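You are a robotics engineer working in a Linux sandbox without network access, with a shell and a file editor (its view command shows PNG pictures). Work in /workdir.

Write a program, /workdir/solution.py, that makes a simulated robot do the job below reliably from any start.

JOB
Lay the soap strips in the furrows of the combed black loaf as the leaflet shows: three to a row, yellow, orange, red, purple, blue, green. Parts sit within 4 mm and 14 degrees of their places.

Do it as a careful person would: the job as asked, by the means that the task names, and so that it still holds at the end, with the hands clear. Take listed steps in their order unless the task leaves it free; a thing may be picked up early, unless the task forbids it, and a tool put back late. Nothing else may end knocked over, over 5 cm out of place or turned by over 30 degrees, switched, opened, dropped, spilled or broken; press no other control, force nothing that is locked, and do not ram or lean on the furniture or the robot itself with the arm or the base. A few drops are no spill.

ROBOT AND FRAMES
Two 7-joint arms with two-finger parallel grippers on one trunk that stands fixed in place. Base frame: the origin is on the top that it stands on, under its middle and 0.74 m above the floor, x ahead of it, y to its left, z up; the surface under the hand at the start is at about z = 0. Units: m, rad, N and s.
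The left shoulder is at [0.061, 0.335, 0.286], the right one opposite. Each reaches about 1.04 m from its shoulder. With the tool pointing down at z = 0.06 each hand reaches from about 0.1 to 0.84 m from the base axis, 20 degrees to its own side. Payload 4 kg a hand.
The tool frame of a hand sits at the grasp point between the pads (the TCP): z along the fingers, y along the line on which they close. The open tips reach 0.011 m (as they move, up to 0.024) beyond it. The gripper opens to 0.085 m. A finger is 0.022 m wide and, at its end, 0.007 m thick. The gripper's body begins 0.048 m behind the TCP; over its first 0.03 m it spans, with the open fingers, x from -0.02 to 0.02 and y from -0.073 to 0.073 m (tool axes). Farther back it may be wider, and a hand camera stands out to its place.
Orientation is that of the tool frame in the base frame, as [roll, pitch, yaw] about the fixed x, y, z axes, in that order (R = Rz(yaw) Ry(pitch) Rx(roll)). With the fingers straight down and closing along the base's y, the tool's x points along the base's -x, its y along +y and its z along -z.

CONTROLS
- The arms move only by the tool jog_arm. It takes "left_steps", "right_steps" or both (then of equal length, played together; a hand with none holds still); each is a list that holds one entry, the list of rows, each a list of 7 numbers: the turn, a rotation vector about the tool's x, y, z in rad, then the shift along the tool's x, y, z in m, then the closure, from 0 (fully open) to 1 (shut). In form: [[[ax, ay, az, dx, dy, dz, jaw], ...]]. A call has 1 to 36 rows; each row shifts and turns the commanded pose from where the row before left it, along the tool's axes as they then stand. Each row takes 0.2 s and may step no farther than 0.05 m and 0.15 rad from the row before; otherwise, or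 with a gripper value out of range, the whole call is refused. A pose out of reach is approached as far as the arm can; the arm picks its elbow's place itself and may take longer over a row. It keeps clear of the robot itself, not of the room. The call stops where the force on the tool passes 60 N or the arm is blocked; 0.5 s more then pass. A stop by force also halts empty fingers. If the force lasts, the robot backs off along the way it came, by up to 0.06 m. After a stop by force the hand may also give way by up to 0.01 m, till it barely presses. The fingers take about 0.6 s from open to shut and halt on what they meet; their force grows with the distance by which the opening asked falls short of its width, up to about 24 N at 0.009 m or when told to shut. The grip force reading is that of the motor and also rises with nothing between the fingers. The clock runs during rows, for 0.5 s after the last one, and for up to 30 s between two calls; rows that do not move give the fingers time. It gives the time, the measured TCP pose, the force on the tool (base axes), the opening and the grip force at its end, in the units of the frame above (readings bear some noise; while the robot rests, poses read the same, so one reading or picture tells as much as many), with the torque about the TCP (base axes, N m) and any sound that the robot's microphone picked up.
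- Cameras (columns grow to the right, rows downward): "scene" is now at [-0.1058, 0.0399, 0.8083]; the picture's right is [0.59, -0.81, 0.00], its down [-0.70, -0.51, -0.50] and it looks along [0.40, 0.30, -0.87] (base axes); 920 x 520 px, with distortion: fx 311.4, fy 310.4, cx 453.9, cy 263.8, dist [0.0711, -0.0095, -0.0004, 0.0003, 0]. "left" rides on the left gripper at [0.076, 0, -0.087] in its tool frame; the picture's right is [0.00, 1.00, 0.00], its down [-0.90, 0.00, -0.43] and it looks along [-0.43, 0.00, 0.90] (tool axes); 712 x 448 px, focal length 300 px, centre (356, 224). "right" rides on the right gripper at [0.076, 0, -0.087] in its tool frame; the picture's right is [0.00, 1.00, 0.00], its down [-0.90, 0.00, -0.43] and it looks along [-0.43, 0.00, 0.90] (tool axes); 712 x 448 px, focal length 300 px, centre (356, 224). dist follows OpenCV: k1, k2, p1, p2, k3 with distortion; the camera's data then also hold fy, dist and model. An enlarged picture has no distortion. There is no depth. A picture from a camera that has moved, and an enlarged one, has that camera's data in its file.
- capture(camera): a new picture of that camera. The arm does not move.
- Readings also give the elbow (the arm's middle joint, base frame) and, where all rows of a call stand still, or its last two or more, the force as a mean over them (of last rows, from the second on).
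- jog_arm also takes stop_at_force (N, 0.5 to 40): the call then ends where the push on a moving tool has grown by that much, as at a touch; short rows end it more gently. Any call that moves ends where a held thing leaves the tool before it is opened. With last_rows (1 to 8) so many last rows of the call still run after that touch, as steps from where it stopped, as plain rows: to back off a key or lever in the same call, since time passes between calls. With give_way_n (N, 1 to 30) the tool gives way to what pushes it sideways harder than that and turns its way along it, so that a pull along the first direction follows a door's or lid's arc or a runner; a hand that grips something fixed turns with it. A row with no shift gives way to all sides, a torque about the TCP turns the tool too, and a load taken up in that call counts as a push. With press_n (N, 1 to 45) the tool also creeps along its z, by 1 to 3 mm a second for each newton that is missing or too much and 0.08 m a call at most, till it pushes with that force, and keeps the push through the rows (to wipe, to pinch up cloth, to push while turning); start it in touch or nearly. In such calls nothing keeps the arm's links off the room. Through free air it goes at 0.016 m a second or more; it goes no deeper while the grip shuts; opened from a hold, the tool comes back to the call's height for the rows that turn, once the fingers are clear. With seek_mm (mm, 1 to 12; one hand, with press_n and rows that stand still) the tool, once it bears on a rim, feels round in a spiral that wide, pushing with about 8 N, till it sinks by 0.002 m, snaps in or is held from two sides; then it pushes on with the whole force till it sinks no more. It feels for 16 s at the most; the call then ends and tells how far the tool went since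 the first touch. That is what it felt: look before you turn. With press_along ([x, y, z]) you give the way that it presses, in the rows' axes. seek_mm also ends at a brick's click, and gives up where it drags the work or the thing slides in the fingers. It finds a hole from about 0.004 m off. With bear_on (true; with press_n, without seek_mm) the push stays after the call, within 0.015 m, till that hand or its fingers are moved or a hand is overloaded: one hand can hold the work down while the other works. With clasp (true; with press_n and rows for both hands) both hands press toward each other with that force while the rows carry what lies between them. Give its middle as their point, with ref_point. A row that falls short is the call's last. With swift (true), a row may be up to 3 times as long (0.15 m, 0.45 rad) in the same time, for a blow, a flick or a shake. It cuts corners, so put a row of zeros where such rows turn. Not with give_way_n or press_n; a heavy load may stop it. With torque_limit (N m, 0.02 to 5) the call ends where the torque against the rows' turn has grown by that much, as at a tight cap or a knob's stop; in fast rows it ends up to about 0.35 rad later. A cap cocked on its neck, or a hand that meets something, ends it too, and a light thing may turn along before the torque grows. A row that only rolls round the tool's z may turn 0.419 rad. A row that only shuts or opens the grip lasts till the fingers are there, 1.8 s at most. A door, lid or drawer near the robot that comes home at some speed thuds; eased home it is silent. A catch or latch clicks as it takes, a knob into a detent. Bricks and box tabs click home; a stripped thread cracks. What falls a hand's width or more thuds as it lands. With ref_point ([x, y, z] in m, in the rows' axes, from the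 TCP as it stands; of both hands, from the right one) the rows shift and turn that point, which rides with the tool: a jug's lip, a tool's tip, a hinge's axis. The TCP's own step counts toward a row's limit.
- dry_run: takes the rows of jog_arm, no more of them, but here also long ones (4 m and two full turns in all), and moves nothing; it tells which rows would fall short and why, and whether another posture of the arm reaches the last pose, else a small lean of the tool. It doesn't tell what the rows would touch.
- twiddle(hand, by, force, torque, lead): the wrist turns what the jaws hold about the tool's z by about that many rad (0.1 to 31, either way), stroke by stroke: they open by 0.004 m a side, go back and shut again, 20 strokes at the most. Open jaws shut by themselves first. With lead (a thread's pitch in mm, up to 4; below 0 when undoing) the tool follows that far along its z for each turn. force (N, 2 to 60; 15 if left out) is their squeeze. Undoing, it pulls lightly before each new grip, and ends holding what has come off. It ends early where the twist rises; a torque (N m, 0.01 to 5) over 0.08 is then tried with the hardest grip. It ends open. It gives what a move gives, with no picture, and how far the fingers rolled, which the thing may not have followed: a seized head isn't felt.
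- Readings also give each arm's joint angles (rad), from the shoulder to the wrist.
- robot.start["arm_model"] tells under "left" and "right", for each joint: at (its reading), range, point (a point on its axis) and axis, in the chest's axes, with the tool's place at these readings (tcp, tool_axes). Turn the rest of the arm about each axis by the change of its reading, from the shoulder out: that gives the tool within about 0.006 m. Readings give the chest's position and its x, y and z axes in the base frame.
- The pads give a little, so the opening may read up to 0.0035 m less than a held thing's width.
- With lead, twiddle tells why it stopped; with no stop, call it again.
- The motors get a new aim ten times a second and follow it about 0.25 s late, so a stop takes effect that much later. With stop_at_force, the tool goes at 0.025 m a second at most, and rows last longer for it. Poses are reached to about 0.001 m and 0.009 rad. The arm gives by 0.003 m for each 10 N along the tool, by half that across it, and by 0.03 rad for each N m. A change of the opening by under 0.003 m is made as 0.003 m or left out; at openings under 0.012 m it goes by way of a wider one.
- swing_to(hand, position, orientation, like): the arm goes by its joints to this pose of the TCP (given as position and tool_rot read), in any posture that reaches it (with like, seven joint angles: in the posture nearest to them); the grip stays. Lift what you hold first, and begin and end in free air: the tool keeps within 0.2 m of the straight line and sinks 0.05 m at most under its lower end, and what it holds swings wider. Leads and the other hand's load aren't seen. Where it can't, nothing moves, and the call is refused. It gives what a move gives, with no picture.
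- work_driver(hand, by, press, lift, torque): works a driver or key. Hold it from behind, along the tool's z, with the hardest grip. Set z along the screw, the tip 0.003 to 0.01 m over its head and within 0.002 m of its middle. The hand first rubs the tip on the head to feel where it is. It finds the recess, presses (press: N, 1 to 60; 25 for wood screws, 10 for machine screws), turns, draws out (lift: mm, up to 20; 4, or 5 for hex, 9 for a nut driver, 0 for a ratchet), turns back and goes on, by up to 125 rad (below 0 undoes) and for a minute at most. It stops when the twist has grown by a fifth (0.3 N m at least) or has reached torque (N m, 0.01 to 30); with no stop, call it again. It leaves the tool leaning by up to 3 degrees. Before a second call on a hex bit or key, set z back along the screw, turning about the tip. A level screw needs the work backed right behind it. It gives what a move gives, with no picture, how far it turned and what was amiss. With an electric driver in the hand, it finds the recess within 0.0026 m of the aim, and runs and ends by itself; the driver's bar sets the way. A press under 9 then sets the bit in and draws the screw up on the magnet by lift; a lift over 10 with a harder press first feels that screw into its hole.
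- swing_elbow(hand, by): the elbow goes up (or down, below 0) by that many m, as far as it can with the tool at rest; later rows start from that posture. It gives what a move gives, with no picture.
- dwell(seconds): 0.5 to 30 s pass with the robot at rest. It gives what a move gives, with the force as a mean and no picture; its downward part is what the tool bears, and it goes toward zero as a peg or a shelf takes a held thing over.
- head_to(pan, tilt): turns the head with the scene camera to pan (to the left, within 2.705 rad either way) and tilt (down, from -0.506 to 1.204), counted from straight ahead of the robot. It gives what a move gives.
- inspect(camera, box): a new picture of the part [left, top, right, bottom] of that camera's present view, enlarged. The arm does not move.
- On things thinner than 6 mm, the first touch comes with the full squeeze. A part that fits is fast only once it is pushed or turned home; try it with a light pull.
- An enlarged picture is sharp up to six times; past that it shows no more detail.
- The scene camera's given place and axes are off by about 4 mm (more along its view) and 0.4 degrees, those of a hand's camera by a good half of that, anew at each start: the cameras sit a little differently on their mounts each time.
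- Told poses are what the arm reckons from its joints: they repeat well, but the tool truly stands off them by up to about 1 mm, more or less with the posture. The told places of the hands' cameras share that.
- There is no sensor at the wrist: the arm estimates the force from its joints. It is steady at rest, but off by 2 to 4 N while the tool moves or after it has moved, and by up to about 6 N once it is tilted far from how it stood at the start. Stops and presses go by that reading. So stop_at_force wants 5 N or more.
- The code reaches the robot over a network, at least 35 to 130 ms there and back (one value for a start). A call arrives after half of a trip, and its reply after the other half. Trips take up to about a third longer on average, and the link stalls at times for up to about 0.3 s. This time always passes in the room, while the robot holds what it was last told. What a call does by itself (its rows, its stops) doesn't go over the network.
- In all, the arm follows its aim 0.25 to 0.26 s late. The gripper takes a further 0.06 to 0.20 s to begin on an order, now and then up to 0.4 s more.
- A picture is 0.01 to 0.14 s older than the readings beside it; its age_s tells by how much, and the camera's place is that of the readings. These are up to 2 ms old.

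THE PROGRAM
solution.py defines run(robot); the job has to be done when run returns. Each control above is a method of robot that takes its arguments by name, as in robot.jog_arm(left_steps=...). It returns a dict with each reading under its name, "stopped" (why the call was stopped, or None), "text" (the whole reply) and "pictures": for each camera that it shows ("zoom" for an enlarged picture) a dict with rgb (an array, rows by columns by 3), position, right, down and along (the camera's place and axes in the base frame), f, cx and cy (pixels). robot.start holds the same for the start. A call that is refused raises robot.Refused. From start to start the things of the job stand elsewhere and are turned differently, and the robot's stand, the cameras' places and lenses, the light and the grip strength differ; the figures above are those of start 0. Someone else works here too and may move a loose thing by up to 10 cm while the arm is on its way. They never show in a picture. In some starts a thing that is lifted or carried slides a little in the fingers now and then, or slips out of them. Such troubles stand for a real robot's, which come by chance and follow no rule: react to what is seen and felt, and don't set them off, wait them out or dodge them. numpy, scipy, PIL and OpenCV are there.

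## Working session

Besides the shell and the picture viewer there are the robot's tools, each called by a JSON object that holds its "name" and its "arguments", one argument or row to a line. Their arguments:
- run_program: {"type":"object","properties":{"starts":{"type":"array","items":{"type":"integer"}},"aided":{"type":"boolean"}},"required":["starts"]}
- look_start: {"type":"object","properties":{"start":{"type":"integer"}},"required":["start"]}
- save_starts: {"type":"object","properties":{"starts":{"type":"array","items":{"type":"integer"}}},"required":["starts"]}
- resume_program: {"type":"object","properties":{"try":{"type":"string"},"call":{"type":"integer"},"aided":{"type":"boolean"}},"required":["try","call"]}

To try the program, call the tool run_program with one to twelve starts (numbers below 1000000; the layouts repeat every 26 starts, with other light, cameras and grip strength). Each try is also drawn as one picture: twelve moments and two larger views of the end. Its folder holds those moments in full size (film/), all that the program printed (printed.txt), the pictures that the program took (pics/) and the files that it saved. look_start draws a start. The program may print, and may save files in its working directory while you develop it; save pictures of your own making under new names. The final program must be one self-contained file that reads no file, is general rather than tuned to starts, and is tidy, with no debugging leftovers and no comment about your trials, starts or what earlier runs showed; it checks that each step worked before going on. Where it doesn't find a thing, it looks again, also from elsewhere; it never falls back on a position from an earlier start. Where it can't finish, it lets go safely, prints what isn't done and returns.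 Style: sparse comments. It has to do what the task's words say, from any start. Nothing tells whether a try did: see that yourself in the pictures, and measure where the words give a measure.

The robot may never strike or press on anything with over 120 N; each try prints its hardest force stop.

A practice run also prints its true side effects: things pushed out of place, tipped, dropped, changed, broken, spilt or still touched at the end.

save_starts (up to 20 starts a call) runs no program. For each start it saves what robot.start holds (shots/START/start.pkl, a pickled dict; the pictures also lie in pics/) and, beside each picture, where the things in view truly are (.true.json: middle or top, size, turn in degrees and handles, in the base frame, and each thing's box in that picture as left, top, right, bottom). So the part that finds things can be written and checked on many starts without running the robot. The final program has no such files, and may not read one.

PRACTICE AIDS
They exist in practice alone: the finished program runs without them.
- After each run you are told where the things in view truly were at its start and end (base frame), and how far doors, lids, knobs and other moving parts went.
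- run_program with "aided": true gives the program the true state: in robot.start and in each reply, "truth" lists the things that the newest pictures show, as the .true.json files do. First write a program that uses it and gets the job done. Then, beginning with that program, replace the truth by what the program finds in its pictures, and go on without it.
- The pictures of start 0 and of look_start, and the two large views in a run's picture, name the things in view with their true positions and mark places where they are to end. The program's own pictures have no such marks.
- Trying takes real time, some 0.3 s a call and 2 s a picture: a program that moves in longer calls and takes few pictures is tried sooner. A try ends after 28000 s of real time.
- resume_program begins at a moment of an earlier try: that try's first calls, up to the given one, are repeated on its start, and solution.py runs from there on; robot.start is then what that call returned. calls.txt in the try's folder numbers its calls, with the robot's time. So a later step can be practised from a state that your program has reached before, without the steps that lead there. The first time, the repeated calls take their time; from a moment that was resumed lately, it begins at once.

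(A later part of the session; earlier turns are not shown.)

```bash
cd /workdir && cat src/a_base.py src/b_vision.py
```

```text
"""Lay 18 soap strips in the furrows of the combed loaf, three to a row, in rainbow order."""
import itertools
from types import SimpleNamespace

import cv2
import numpy as np
from scipy.ndimage import map_coordinates
from scipy.optimize import least_squares
from scipy.spatial.transform import Rotation

# Hue ranges in degrees, listed from the far furrow to the near one.
COLOURS = {'yellow': (38, 90), 'orange': (4, 28), 'red': (-25, 4),
           'purple': (238, 290), 'blue': (195, 238), 'green': (100, 170)}

LENGTH, WIDTH, HEIGHT = 0.095, 0.013, 0.0147
RIM_Z, FLOOR_Z = 0.0996, 0.0916
RIM_OUTER, RIM_INNER = (0.0518, 0.1538), (0.0445, 0.148)
FURROWS = (0.0365, 0.0222, 0.0074, -0.0074, -0.0222, -0.0365)
SEATS = (-0.098, 0.0, 0.098)

SPAN, TIP = 0.0853, 0.0244   # widest opening; how far the tips reach past the TCP
OPEN, LOOSE = 0.026, 0.016   # openings to take and to let go of a strip
GRIP_Z = 0.0063              # height of the tips above a strip's underside
MARGIN = 0.004
deg = np.radians
inv = np.linalg.inv


class Trouble(Exception):
    """A step did not go as planned."""


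# ---------------------------------------------------------------- geometry

def frame(x=0.0, y=0.0, z=0.0, yaw=0.0, pitch=0.0, roll=0.0):
    x, y, z, yaw, pitch, roll = np.broadcast_arrays(x, y, z, yaw, pitch, roll)
    T = np.tile(np.eye(4), (x.size, 1, 1))
    angles = np.stack([roll, pitch, yaw], -1).reshape(-1, 3)
    T[:, :3, :3] = Rotation.from_euler('xyz', angles).as_matrix()
    T[:, :3, 3] = np.stack([x, y, z], -1).reshape(-1, 3)
    return T.reshape(x.shape + (4, 4))


DOWN = np.diag([-1.0, 1.0, -1.0, 1.0])
FLIP = np.diag([-1.0, -1.0, 1.0, 1.0])


def grid(*axes):
    return [a.ravel() for a in np.meshgrid(*axes, indexing='ij')]


def apply(T, points):
    return np.asarray(points) @ T[..., :3, :3].swapaxes(-1, -2) + T[..., None, :3, 3]


def shifted(T, by):
    T = T.copy()
    T[..., :3, 3] += by
    return T


def raised(T, by):
    return shifted(T, [0, 0, by])


def heading(T):
    return np.arctan2(T[..., 1, 0], T[..., 0, 0])


def half_turn(angle):
    return (angle + np.pi / 2) % np.pi - np.pi / 2


def apart(A, B):
    """Distance and angle between two strip poses; a strip's ends are alike."""
    return np.linalg.norm(A[:2, 3] - B[:2, 3]), abs(half_turn(heading(A) - heading(B)))


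def turns(R):
    return Rotation.from_matrix(R).as_rotvec()


def line(A, B):
    turn, shift = turns(A[:3, :3].T @ B[:3, :3]), B[:3, 3] - A[:3, 3]
    count = 2 + int(max(np.linalg.norm(shift) / 0.003, np.linalg.norm(turn) / 0.012))
    t = np.linspace(0, 1, count)[:, None]
    T = shifted(np.tile(A, (count, 1, 1)), t * shift)
    T[:, :3, :3] = A[:3, :3] @ Rotation.from_rotvec(t * turn).as_matrix()
    return T


def thinned(path, step, turn):
    """Poses of a dense path, about step metres or turn radians apart."""
    shift = np.linalg.norm(np.diff(path[:, :3, 3], axis=0), axis=1)
    angle = np.linalg.norm(turns(path[:-1, :3, :3].swapaxes(1, 2) @ path[1:, :3, :3]), axis=1)
    effort = np.r_[0, np.cumsum(np.maximum(shift / step, angle / turn) + 1e-9)]
    marks = np.linspace(0, effort[-1], 1 + int(np.ceil(effort[-1])))
    return np.unique(np.searchsorted(effort, marks).clip(0, len(path) - 1))


class Solid:
    """A box in some frame, with its surface blown up by a radius."""

    def __init__(self, T, x0, x1, y0, y1, z0, z1, radius=0.0, owner=None):
        low, high = np.sort([[x0, y0, z0], [x1, y1, z1]], axis=0)
        T = T @ frame(*(low + high) / 2)
        self.R, self.centre = T[:3, :3].astype(np.float32), T[:3, 3].astype(np.float32)
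        self.half, self.radius, self.owner = ((high - low) / 2).astype(np.float32), radius, owner
        self.extent = np.abs(self.R) @ self.half + radius

    def distance(self, points):
        over = np.abs((points - self.centre) @ self.R) - self.half
        out = np.maximum(over, 0)
        return np.sqrt(np.einsum('...i,...i', out, out)) - self.radius - 0.01 * ~out.any(-1)

    def blocks(self, eye, rays, pad):
        """Whether the stretches from eye to eye + ray pass through it."""
        start, rays = (eye - self.centre) @ self.R, rays @ self.R + 1e-12
        middle, half = -start / rays, (self.half + self.radius + pad) / np.abs(rays)
        return (middle - half).max(-1).clip(0) < np.minimum((middle + half).min(-1), 1)


def clearance(points, radii, solids, cap=0.03):
    """Least distance of each set of balls (sets, balls, 3) from the solids."""
    points = points.astype(np.float32)
    reach = np.broadcast_to(radii, points.shape[1]).astype(np.float32)
    low, high = (points - reach[:, None]).min(1) - cap, (points + reach[:, None]).max(1) + cap
    least = np.full(len(points), cap)
    for s in solids:
        near = ((low < s.centre + s.extent) & (high > s.centre - s.extent)).all(1) & (least > 0)
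        if near.any():
            least[near] = np.minimum(least[near], (s.distance(points[near]) - reach).min(1))
    return least


def mould_solids(T):
    return [Solid(T, -0.058, 0.058, -0.159, 0.159, 0, 0.1, 0.002),
            Solid(T, -0.056, 0.056, -0.183, 0.183, 0.072, 0.083, 0.004),
            Solid(T, -0.033, 0.033, 0.16, 0.184, 0.09, 0.113, 0.003),
            Solid(T, -0.033, 0.033, -0.16, -0.184, 0.09, 0.113, 0.003)]


def bench_solids(T):
    """Leaflets, racks and trays, in the frame of the mould's place on the bench."""
    solids = [Solid(T, *box) for box in (
        (0.135, 0.345, -0.22, 0.22, 0.066, 0.081), (0.142, 0.345, 0.205, 0.22, 0, 0.07),
        (0.142, 0.345, -0.205, -0.22, 0, 0.07), (-0.06, 0.06, -0.361, -0.41, 0, 0.016),
        (-0.078, 0.078, -0.373, -0.41, 0, 0.057), (-0.11, 0.11, -0.405, -0.52, 0, 0.058),
        (-0.17, -0.14, -0.42, -0.51, 0, 0.013), (-0.2, 0.15, -0.52, -1.2, 0, 0.085),
        (-0.215, -0.01, 0.355, 0.71, 0, 0.06), (-0.36, -0.25, 0.36, 0.75, 0, 0.07))]
    for x, y, z in ((0.1445, 0, 0.08), (0.0275, 0.56, 0), (0.1445, -0.665, 0)):
        solids.append(Solid(T @ frame(x, y, z, pitch=deg(36)), 0, 0.005, -0.21, 0.21, 0, 0.33))
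        solids.append(Solid(T @ frame(x, y, z), 0.1, 0.25, -0.21, 0.21, 0, 0.13))
    return solids


def strip_solid(T):
    return Solid(T, -LENGTH / 2, LENGTH / 2, -WIDTH / 2, WIDTH / 2, 0, HEIGHT)


MAST = [Solid(frame(), 0, 0, 0, 0, 0, 0.01, 0.05),
        Solid(frame(), -0.06, 0.065, -0.03, 0.03, 0.04, 0.12),
        Solid(frame(-0.02, pitch=-0.16), 0, 0, 0, 0, 0.1, 0.8, 0.03)]
SPINE = np.c_[np.linspace(-0.041, 0.041, 12), np.zeros(12), np.full(12, HEIGHT / 2)]
SHAPE = np.array([(sx * x, sy * y, z) for sx in (-1, 1) for sy in (-1, 1) for x, y, z in (
    (0.0473, 0.0045, 0), (0.045, 0.0058, 0), (0.0475, 0.0045, 0.009), (0.045, 0.0064, 0.003),
    (0.045, 0.0064, 0.009), (0.0468, 0.003, 0.0125), (0.044, 0.0048, 0.0128), (0.043, 0.0018, HEIGHT))])


def tip_reach(opening):
    return TIP - 0.057 + np.sqrt(0.057 ** 2 - max(opening / 2 - 0.006, 0) ** 2)


def finger_sections(opening):
    """Cross-sections of one finger, from its tip back: half x, inner y, outer y, z."""
    w, tip = opening / 2, tip_reach(opening)
    return np.array([(0.009, w, w + 0.0076, tip), (0.011, w, w + 0.015, tip - 0.005),
                     (0.011, w, w + 0.017, tip - 0.034), (0.0195, w + 0.002, w + 0.029, tip - 0.045),
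                     (0.0195, w / 2 + 0.004, 0.053 + 0.5 * w, tip / 2 - 0.058),
                     (0.0195, 0.007, 0.063 + 0.24 * w, -0.07), (0.0195, 0.007, 0.05, -0.09)])


def box_surface(x0, x1, y0, y1, z0, z1):
    axes = [np.linspace(a, b, 2 + int(abs(b - a) / 0.012)) for a, b in ((x0, x1), (y0, y1), (z0, z1))]
    P = np.stack(grid(*axes), 1)
    return P[((P == P.min(0)) | (P == P.max(0))).any(1)]


CAMERA = frame(0.076, 0, -0.087, pitch=-0.444) @ frame(yaw=np.pi / 2)


def hand_balls(opening):
    """The hand and wrist as balls in the tool frame."""
    points, sections = [], finger_sections(opening)
    for a, b in zip(sections, sections[1:]):
        for x, inner, outer, z in np.linspace(a, b, 1 + int(np.ceil((a[3] - b[3]) / 0.009)), endpoint=False):
            points += [(sx * x, sy * y, z) for sx in (-1, 1) for sy in (-1, 1)
                       for y in np.linspace(inner, outer, 2 + int((outer - inner) / 0.02))]
            points += [(0, sy * outer, z) for sy in (-1, 1)]
    points = np.vstack([points, apply(CAMERA, box_surface(-0.022, 0.022, -0.021, 0.021, -0.025, 0))])
    balls = [(0, 0, z, 0.04 if z > -0.14 else 0.046) for z in np.arange(-0.112, -0.3, -0.02)]
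    balls += [(0, 0, -0.31, 0.062)] + [(0.07, y, -0.152, 0.018) for y in (-0.03, -0.01, 0.01, 0.03)]
    balls += [(-0.045, y, z, 0.017) for y in (-0.005, 0.005) for z in (-0.1, -0.11)]
    balls = np.vstack([np.c_[points, np.zeros(len(points))], balls])
    return balls[:, :3], balls[:, 3]


# ---------------------------------------------------------------- pictures

def correction(mount):
    return frame(*mount[:3], *mount[3:6])


class View:
    """A picture with its camera. A hand camera's told place is corrected by mount."""

    def __init__(self, picture, tool=np.eye(4), mount=np.zeros(6), opening=None):
        self.rgb = np.asarray(picture['rgb']).astype(np.float32)
        self.height, self.width = self.rgb.shape[:2]
        self.focal = np.array([picture['f'], picture.get('fy', picture['f'])])
        self.middle = np.array([picture['cx'], picture['cy']]) - 0.5
        self.dist = picture.get('dist')
        told = np.eye(4)
        told[:3] = np.array([picture[k] for k in ('right', 'down', 'along', 'position')]).T
        self.tool, self.on_tool = tool, inv(tool) @ told
        self.remount(mount)
        self.hand = np.zeros((self.height, self.width), np.uint8)
        if opening is not None:
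            self.draw_hand(opening)

    def remount(self, mount):
        self.T = self.tool @ CAMERA @ correction(mount) @ inv(CAMERA) @ self.on_tool
        self.eye = self.T[:3, 3]

    def project(self, points):
        local = (points - self.eye) @ self.T[:3, :3]
        flat = local[..., :2] / np.maximum(local[..., 2:], 1e-3)
        if self.dist is not None:
            r2 = (flat ** 2).sum(-1, keepdims=True).clip(0, 4)
            flat = flat * (1 + self.dist[0] * r2 + self.dist[1] * r2 ** 2 + self.dist[4] * r2 ** 3)
        return flat * self.focal + self.middle

    def on_plane(self, pixels, z):
        flat = (pixels - self.middle) / self.focal
        rays = np.concatenate([flat, np.ones_like(flat[..., :1])], -1) @ self.T[:3, :3].T
        return self.eye + rays * (self.eye[2] - z) / np.maximum(-rays[..., 2:], 0.02)

    def silhouette(self, points, grow=0):
        mask = np.zeros_like(self.hand)
        corners = np.round(self.project(points).clip(-3000, 3000)).astype(np.int32)
        cv2.fillConvexPoly(mask, cv2.convexHull(corners), 1)
        return cv2.dilate(mask, np.ones((2 * grow + 1,) * 2, np.uint8)) > 0

    def draw_hand(self, opening):
        sections = finger_sections(opening)[:-1]
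        for a, b, side in zip([*sections[:-1]] * 2, [*sections[1:]] * 2, np.repeat((-1, 1), 5)):
            corners = [(sx * s[0], side * y, s[3]) for s in (a, b) for sx in (-1, 1) for y in s[1:3]]
            self.hand |= self.silhouette(apply(self.tool, corners), 4)
        palm = np.stack(grid((-0.02, 0.02), (-0.07, 0.07), (-0.05, -0.08)), 1)
        self.hand |= self.silhouette(apply(self.tool, palm), 4)

    def shows(self, points, solids=(), border=6):
        u, v = np.round(self.project(points).clip(-1, 5000)).astype(int).T
        inside = (u >= border) & (u < self.width - border) & (v >= border) & (v < self.height - border)
        inside[inside] = self.hand[v[inside], u[inside]] == 0
        for s in solids:
            inside &= ~s.blocks(self.eye, points - self.eye, 0.001)
        return inside

    def hidden(self, solids, z):
        """Pixels where the plane at height z is covered by the hand or a solid."""
        u, v = np.meshgrid(np.arange(0.5, self.width, 2), np.arange(0.5, self.height, 2))
        rays = (self.on_plane(np.stack([u, v], -1), z) - self.eye).astype(np.float32)
        mask = np.linalg.norm(rays, axis=-1) > 0.75
        for s in solids:
            mask[~mask] = s.blocks(self.eye, rays[~mask], 0.003)
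        mask = cv2.resize(mask.astype(np.uint8), (self.width, self.height), interpolation=cv2.INTER_NEAREST)
        mask[[0, -1]] = mask[:, [0, -1]] = 1
        return (mask | self.hand) > 0

    def cast(self):
        """The colour of grey things in this picture."""
        pixels = self.rgb[::4, ::4].reshape(-1, 3)
        top, low = pixels.max(1), pixels.min(1)
        grey = pixels[(top > 70) & (top < 235) & (top - low < 0.3 * top)]
        return np.median(grey / grey.mean(1, keepdims=True), 0) if len(grey) > 200 else np.ones(3)

    def balance(self, cast):
        hsv = cv2.cvtColor((self.rgb / cast).astype(np.float32), cv2.COLOR_RGB2HSV)
        self.hue, self.value = (hsv[..., 0] + 40) % 360 - 40, hsv[..., 2]
        self.saturation = np.minimum(hsv[..., 1], cv2.cvtColor(self.rgb, cv2.COLOR_RGB2HSV)[..., 1] + 0.03)

    def mask(self, colour):
        low, high = COLOURS[colour]
        mask = (self.hue > low - 5) & (self.hue < high + 5) & (self.saturation > 0.27)
        mask &= self.saturation * self.value > 14
        return cv2.medianBlur(mask.astype(np.uint8), 3) > 0


def spot_mould(view, centre, reach, yaws):
    """Best match of a crimson ring round something that is not bare bench: score, pose."""
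    step = 0.002
    xs, ys = (np.arange(c - r - 0.17, c + r + 0.17, step) for c, r in zip(centre, reach))
    points = np.stack([*np.meshgrid(xs, ys, indexing='ij'), np.full((len(xs), len(ys)), RIM_Z)], -1)
    u, v = view.project(points).astype(np.float32).transpose(2, 0, 1)
    top = cv2.remap(view.rgb / view.cast().astype(np.float32), u, v, cv2.INTER_LINEAR) + 4
    r, g, b = top.transpose(2, 0, 1)
    known = top.max(2) > 4.5
    crimson = (np.clip(((r - g) / r - 0.25) / 0.25, 0, 1) * (b > 0.9 * g)).astype(np.float32)
    filling = (known & (crimson < 0.3) & ((top.max(2) < 90) | (top.min(2) < 0.6 * top.max(2)))).astype(np.float32)
    x, y = np.meshgrid(*[np.arange(-85, 86) * step] * 2, indexing='ij')
    best = (-np.inf, None)
    for yaw in yaws:
        a, c = np.abs(x * np.cos(yaw) + y * np.sin(yaw)), np.abs(y * np.cos(yaw) - x * np.sin(yaw))
        beyond = np.maximum(a - RIM_OUTER[0], c - RIM_OUTER[1])
        ring, inside, outside = (m / m.sum() for m in (
            (beyond < 0) & (beyond > -0.007), beyond < -0.012, (beyond > 0.001) & (beyond < 0.006)))
        score = cv2.filter2D(crimson, -1, ring - inside - 0.5 * outside) + cv2.filter2D(filling, -1, inside)
        score = score[85:-85, 85:-85]
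        i, j = np.unravel_index(score.argmax(), score.shape)
        if score[i, j] > best[0]:
            best = (score[i, j], frame(xs[i + 85], ys[j + 85], yaw=yaw))
    return best


def rim_samples():
    points, normals = [], []
    for (a, b), outward in ((RIM_OUTER, 1), (RIM_INNER, -1)):
        for s in (-1, 1):
            points += [(s * a, y, RIM_Z) for y in np.linspace(-0.14, 0.14, 60)]
            points += [(x, s * b, RIM_Z) for x in np.linspace(-0.038, 0.038, 30)]
            normals += [(s * outward, 0, 0)] * 60 + [(0, s * outward, 0)] * 30
    return np.array(points), np.array(normals, float)


RIM_POINTS, RIM_NORMALS = rim_samples()


def rim_edges(view, mould, window):
    """Look for the rim's edges where they stand free against what lies below."""
    points, normals = apply(mould, RIM_POINTS), RIM_NORMALS @ mould[:3, :3].T
    sight = view.eye - points
    which = np.flatnonzero(view.shows(points, border=10) & ((sight * normals).sum(1) < 0)
                           & (np.linalg.norm(sight, axis=1) < 2.2 * sight[:, 2]))
    points, normals = points[which], normals[which]
    pixels = view.project(points)
    along = view.project(points + 0.001 * np.cross([0, 0, 1], normals)) - pixels
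    across = along[:, ::-1] * [1, -1] / np.linalg.norm(along, axis=1, keepdims=True)
    span = ((view.project(points + window * normals) - pixels) * across).sum(1, keepdims=True)
    across, span = across * np.sign(span), np.maximum(np.abs(span), 2.5)
    trial = pixels[:, None] + (span * np.linspace(-1, 1, 81))[..., None] * across[:, None]
    redness = cv2.GaussianBlur(view.rgb[..., 0] - view.rgb[..., 1], (0, 0), 0.7)
    inner, outer = (map_coordinates(redness, (trial + k * across[:, None])[..., ::-1].transpose(2, 0, 1), order=1)
                    for k in (-1, 1))
    drop = inner - outer
    at = drop.argmax(1)
    found = (drop.max(1, initial=0) > 12) & (at > 0) & (at < 80)
    return SimpleNamespace(points=RIM_POINTS[which][found], pixels=trial[np.arange(len(at)), at][found],
                           across=across[found], expected=len(which))


def fit_rim(views, mould, mount=None, windows=(0.005, 0.002)):
    """Refine the mould's pose, and the camera's mount if given, on the rim's edges.

    Returns the pose, the mount, how many edge points should show, and the share of them that agree.
    """
    x = np.zeros(3) if mount is None else np.r_[0, 0, 0, mount]
    spread = np.array([0.01, 0.01, 0.03] + [0.003] * 3 + [0.004] * 3)[:len(x)]

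    def placed(x):
        for view in views if mount is not None else ():
            view.remount(x[3:])
        return mould @ frame(x[0], x[1], yaw=x[2])

    def misses(x):
        pose = placed(x)
        return np.concatenate([((v.project(apply(pose, e.points)) - e.pixels) * e.across).sum(1)
                               for v, e in zip(views, edges)] + [x / spread])

    for window in windows:
        pose = placed(x)
        edges = [rim_edges(view, pose, window) for view in views]
        x = least_squares(misses, x, loss='cauchy', f_scale=0.6, x_scale=1e-3).x
    expected = sum(e.expected for e in edges)
    agree = (np.abs(misses(x)[:-len(x)]) < 1.3).sum() / max(expected, 1)
    return placed(x), x[3:], expected, agree


def fit_outline(view, mask, hidden, start):
    """Fit a level strip to the extremes of a mask; those that touch hidden pixels are only bounds."""
    outline = np.vstack(cv2.findContours(mask.astype(np.uint8), cv2.RETR_EXTERNAL, cv2.CHAIN_APPROX_NONE)[0])[:, 0]
    cut = cv2.dilate(hidden.astype(np.uint8), np.ones((5, 5), np.uint8))[outline[:, 1], outline[:, 0]] > 0
    ends = view.project(apply(start, SPINE[[0, -1]]))
    angles = np.arctan2(*(ends[1] - ends[0])[::-1]) + deg(
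        np.add.outer((0, 180), (-12, 0, 12, 30, 55, 75, 84, 90, 96, 105, 125, 150)).ravel())
    ways = np.stack([np.cos(angles), np.sin(angles)])
    extent = outline @ ways
    bound = (extent[cut].max(0, initial=-np.inf) > extent.max(0) - 1)
    extent = extent.max(0) + 0.5
    scale = np.linalg.norm(start[:3, 3] - view.eye) / view.focal[0]

    def placed(x):
        return start @ frame(x[0], x[1], yaw=x[2])

    def misses(x):
        over = ((view.project(apply(placed(x), SHAPE)) @ ways).max(0) + x[3] - extent) * scale
        return np.r_[np.where(bound, np.minimum(over, 0), over), x[:3] * 0.003, x[3] * 0.0006]

    fit = least_squares(misses, np.zeros(4), loss='soft_l1', f_scale=0.001, x_scale=(1e-3, 1e-3, 0.02, 1))
    pose = placed(fit.x)
    model = view.silhouette(apply(pose, SHAPE))
    return SimpleNamespace(pose=pose, error=np.sqrt((fit.fun[:-4] ** 2).sum() / max((~bound).sum(), 1)), scale=scale,
                           ends=int(not bound[1]) + int(not bound[13]), shown=(model & ~hidden).sum() / max(model.sum(), 1),
                           filled=(model & mask).sum() / max((model & ~hidden).sum(), 1))


def find_strips(view, hidden, z=0.0, colours=COLOURS):
    """Strips that lie level at height z."""
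    found = []
    for colour in colours:
        mask = view.mask(colour) & ~hidden
        joined = cv2.morphologyEx(mask.astype(np.uint8), cv2.MORPH_CLOSE, np.ones((3, 3), np.uint8))
        _, labels, stats, _ = cv2.connectedComponentsWithStats(joined)
        for label in np.flatnonzero(stats[1:, cv2.CC_STAT_AREA] > 40) + 1:
            blob = (labels == label) & mask
            low, high = COLOURS[colour]
            if not low < np.median(view.hue[blob]) <= high:
                continue
            flat = view.on_plane(np.argwhere(blob)[:, ::-1].astype(float), z + HEIGHT / 2)[:, :2]
            middle, sides, angle = cv2.minAreaRect(flat.astype(np.float32) * 1000)
            if not (28 < max(sides) < 135 and 6 < min(sides) < 45):
                continue
            yaw = deg(angle if sides[0] > sides[1] else angle + 90)
            fit = fit_outline(view, blob, hidden, frame(middle[0] / 1000, middle[1] / 1000, z, yaw))
            if fit.error < 0.0012 + 1.2 * fit.scale and fit.filled > 0.5 and fit.ends:
                fit.colour, fit.whole = colour, fit.ends == 2 and fit.shown > 0.85
                found.append(fit)
    return found
```

```bash
cd /workdir && cat src/c_arm.py
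```

```text
# ---------------------------------------------------------------- arms

class Arm:
    def __init__(self, robot, side):
        self.robot, self.side = robot, side
        start, model = robot.start, robot.start['arm_model'][side]
        chest = np.eye(4)
        chest[:3] = np.array([*start['chest axes'], start['chest position']]).T
        self.zero, self.pivots = np.array(model['at']), apply(chest, model['point'])
        axes = np.array(model['axis']) @ chest[:3, :3].T
        self.axes = axes / np.linalg.norm(axes, axis=1, keepdims=True)
        self.tool = np.eye(4)
        self.tool[:3, :3] = Rotation.from_matrix(chest[:3, :3] @ np.array(model['tool_axes']).T).as_matrix()
        self.tool[:3, 3] = apply(chest, [model['tcp']])[0]
        self.base = self.pivots[0, :2]
        self.column = Solid(frame(*self.base), 0, 0, 0, 0, 0, 0.29, 0.048)
        self.read(start)
        self.opening = min(self.width, SPAN)
        self.mount, self.cast, self.calibrated = np.zeros(6), None, False
        self.parked, self.held = False, None

    def read(self, reply):
        self.pose = frame(*reply[self.side + '_position'], *reply[self.side + '_tool_rot'][::-1])
        self.q = np.array(reply[self.side + '_joint angles'])
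        self.width = reply[self.side + '_grip_width']
        return reply

    def forward(self, q):
        """Tool poses, joint points and joint axes for rows of joint angles."""
        R, t = np.tile(np.eye(3), (len(q), 1, 1)), np.zeros((len(q), 3))
        points, axes = [], []
        for pivot, axis, angle in zip(self.pivots, self.axes, (q - self.zero).T[..., None, None]):
            points.append(R @ pivot + t)
            axes.append(R @ axis)
            K = np.cross(np.eye(3), axis)
            R = R @ (np.eye(3) + np.sin(angle) * K + (1 - np.cos(angle)) * K @ K)
            t = points[-1] - R @ pivot
        T = np.tile(np.eye(4), (len(q), 1, 1))
        T[:, :3, :3], T[:, :3, 3] = R, t
        return T @ self.tool, np.stack(points, 1), np.stack(axes, 1)

    def solve(self, poses, seed=None):
        """Elbow-up joint angles for the poses, and whether they keep off the limits."""
        if seed is None:
            wrist = poses[:, :2, 3] - 0.31 * poses[:, :2, 2] - self.base
            q = np.tile([0, 0.5, 0, 1.5, 0, 1.1, 0], (len(poses), 1))
            q[:, 0] = np.arctan2(wrist[:, 1], wrist[:, 0]) * self.axes[0, 2]
        else:
            q = np.array(np.broadcast_to(seed, (len(poses), 7)))
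        free, miss = [0, 1, 3, 4, 5, 6], np.ones(len(poses))
        for _ in range(20):
            rest = np.flatnonzero(miss > 1e-4)
            if not len(rest):
                break
            T, points, axes = self.forward(q[rest])
            error = np.c_[poses[rest, :3, 3] - T[:, :3, 3],
                          0.3 * turns(poses[rest, :3, :3] @ T[:, :3, :3].swapaxes(1, 2))]
            J = np.concatenate([np.cross(axes, T[:, None, :3, 3] - points), 0.3 * axes], 2)[:, free]
            step = np.linalg.solve(J @ J.swapaxes(1, 2) + 1e-5 * np.eye(6), J @ error[..., None])[..., 0]
            q[np.ix_(rest, free)] += step / np.maximum(1, np.abs(step).max(1, keepdims=True) / 0.6)
            miss[rest] = np.linalg.norm(error, axis=1)
        if seed is not None:
            return q, miss < 1e-3
        q = (q + np.pi) % (2 * np.pi) - np.pi
        return q, (miss < 1e-3) & ((q > (-2.7, -1, -1, 0.35, -2.0, 0.2, -2.85))
                                   & (q < (2.7, 1.7, 1, 2.47, 2.0, 1.98, 2.85))).all(1)

    def room(self, poses, solids, opening, load=None, q=None):
        """Clearance of the hand, of a strip in it, and, given joint angles, of the links."""
        points, radii = hand_balls(opening)
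        if load is not None:
            points, radii = np.vstack([points, apply(load, SPINE)]), np.r_[radii, np.full(len(SPINE), WIDTH / 2)]
        placed = apply(poses, points)
        least = clearance(placed, radii, solids)
        least[(placed[..., 2] - 1.3 * radii * (radii > WIDTH)).min(1) < 0.0015] = -0.01
        if q is not None:
            joints = self.forward(q)[1]
            links = [joints[:, a] + t * (joints[:, b] - joints[:, a])
                     for a, b, ts in ((1, 3, (0.6, 0.8)), (3, 5, np.linspace(0, 1, 7))) for t in ts]
            least = np.minimum(least, clearance(np.stack(links, 1), 0.052, solids))
        return least

    def effort(self, q, start=None):
        return (np.abs(q - (self.q if start is None else start)) * (1.5, 1.5, 0, 1, 1, 1, 1)).max(-1)

    def swing(self, q0, q1):
        q = np.linspace(q0, q1, 2 + int(np.abs(q1 - q0).max() / 0.006))
        return self.forward(q)[0], q

    def route(self, goal, q_goal, solids):
        """Legs of a free way to the goal: straight up, round by the joints, straight down."""
        opening = max(self.opening, self.width)
        ends = self.room(np.stack([self.pose, goal]), solids, opening, self.held).min()
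        for height, tuck in ((0, 0), (0.17, 0), (0.21, 0), (0.27, 0), (0.27, 1), (0.36, 0), (0.36, 1)):
            a, b = (raised(T, max(0, height - T[2, 3])) for T in (self.pose, goal))
            (qa, qb), solved = self.solve(np.stack([a, b]), np.stack([self.q, q_goal]))
            tucked = [np.array([q[0], 0.15, 0, 1.9, 0, 1.09, q[6]]) for q in (qa, qb)] * tuck
            stops = [qa, *tucked, qb]
            path, q = (np.concatenate(part) for part in zip(*map(self.swing, stops, stops[1:])))
            t = np.linspace(0, 1, len(path))[:, None]
            path = shifted(path, (1 - t) * (a - path[0])[:3, 3] + t * (b - path[-1])[:3, 3])
            path[0], path[-1] = a, b
            some = thinned(path, 0.012, 0.08)
            if not solved.all() or self.room(path[some], solids, opening, self.held, q[some]).min() < 0.018:
                continue
            legs = [line(self.pose, a), path, line(b, goal)]
            if min(self.room(leg[::3], solids, opening, self.held).min() for leg in legs[::2]) >= min(ends - 0.002, 0.006):
                yield [leg for leg in legs if leg is path or len(leg) > 2]

    def rows(self, legs, step, turn):
        jaw = float(np.clip(1 - self.opening / SPAN, 0, 1))
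        rows, last = [], self.pose
        for leg in legs:
            for pose in leg[thinned(leg, step, turn)[1:]]:
                change, last = inv(last) @ pose, pose
                rows.append([*map(float, turns(change[:3, :3])), *map(float, change[:3, 3]), jaw])
            rows.append([0.0] * 6 + [jaw])
        return rows

    def can(self, legs):
        for coarse in (1, 1.5, 2, 3, 5, 8):
            rows = self.rows(legs, 0.04 * coarse, 0.125 * coarse)
            if len(rows) <= 36:
                try:
                    return 'fall short' not in self.robot.dry_run(**{self.side + '_steps': [rows]})['text']
                except self.robot.Refused:
                    break
        return False

    def jog(self, rows, **options):
        self.parked = False
        for i in range(0, len(rows), 36):
            reply = self.read(self.robot.jog_arm(**{self.side + '_steps': [rows[i:i + 36]]}, **options))
            if reply['stopped']:
                raise Trouble(f'{self.side} arm stopped: {reply["stopped"]}')

    def follow(self, legs, step=0.04, **options):
        self.jog(self.rows(legs, step, 0.125), **options)
        if np.linalg.norm((self.pose - legs[-1][-1])[:3, 3]) > 0.008:
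            raise Trouble(f'{self.side} arm fell short')

    def move(self, goal, step=0.025, **options):
        self.follow([line(self.pose, goal)], step, **options)

    def settle(self, goal, within=0.0006):
        for _ in range(3):
            if np.abs((self.pose - goal)[:3, 3]).max() < within:
                break
            self.move(goal)

    def grip(self, opening):
        self.opening = opening
        self.jog(self.rows([self.pose[None]] * 2, 1, 1))

    def view(self, box=None):
        if box is None:
            reply = self.read(self.robot.capture(camera=self.side))
        else:
            reply = self.read(self.robot.inspect(camera=self.side, box=[int(b) for b in box]))
        view = View(reply['pictures'][self.side if box is None else 'zoom'], self.pose, self.mount, self.width)
        if self.cast is None:
            self.cast = view.cast()
        view.balance(self.cast)
        return view
```

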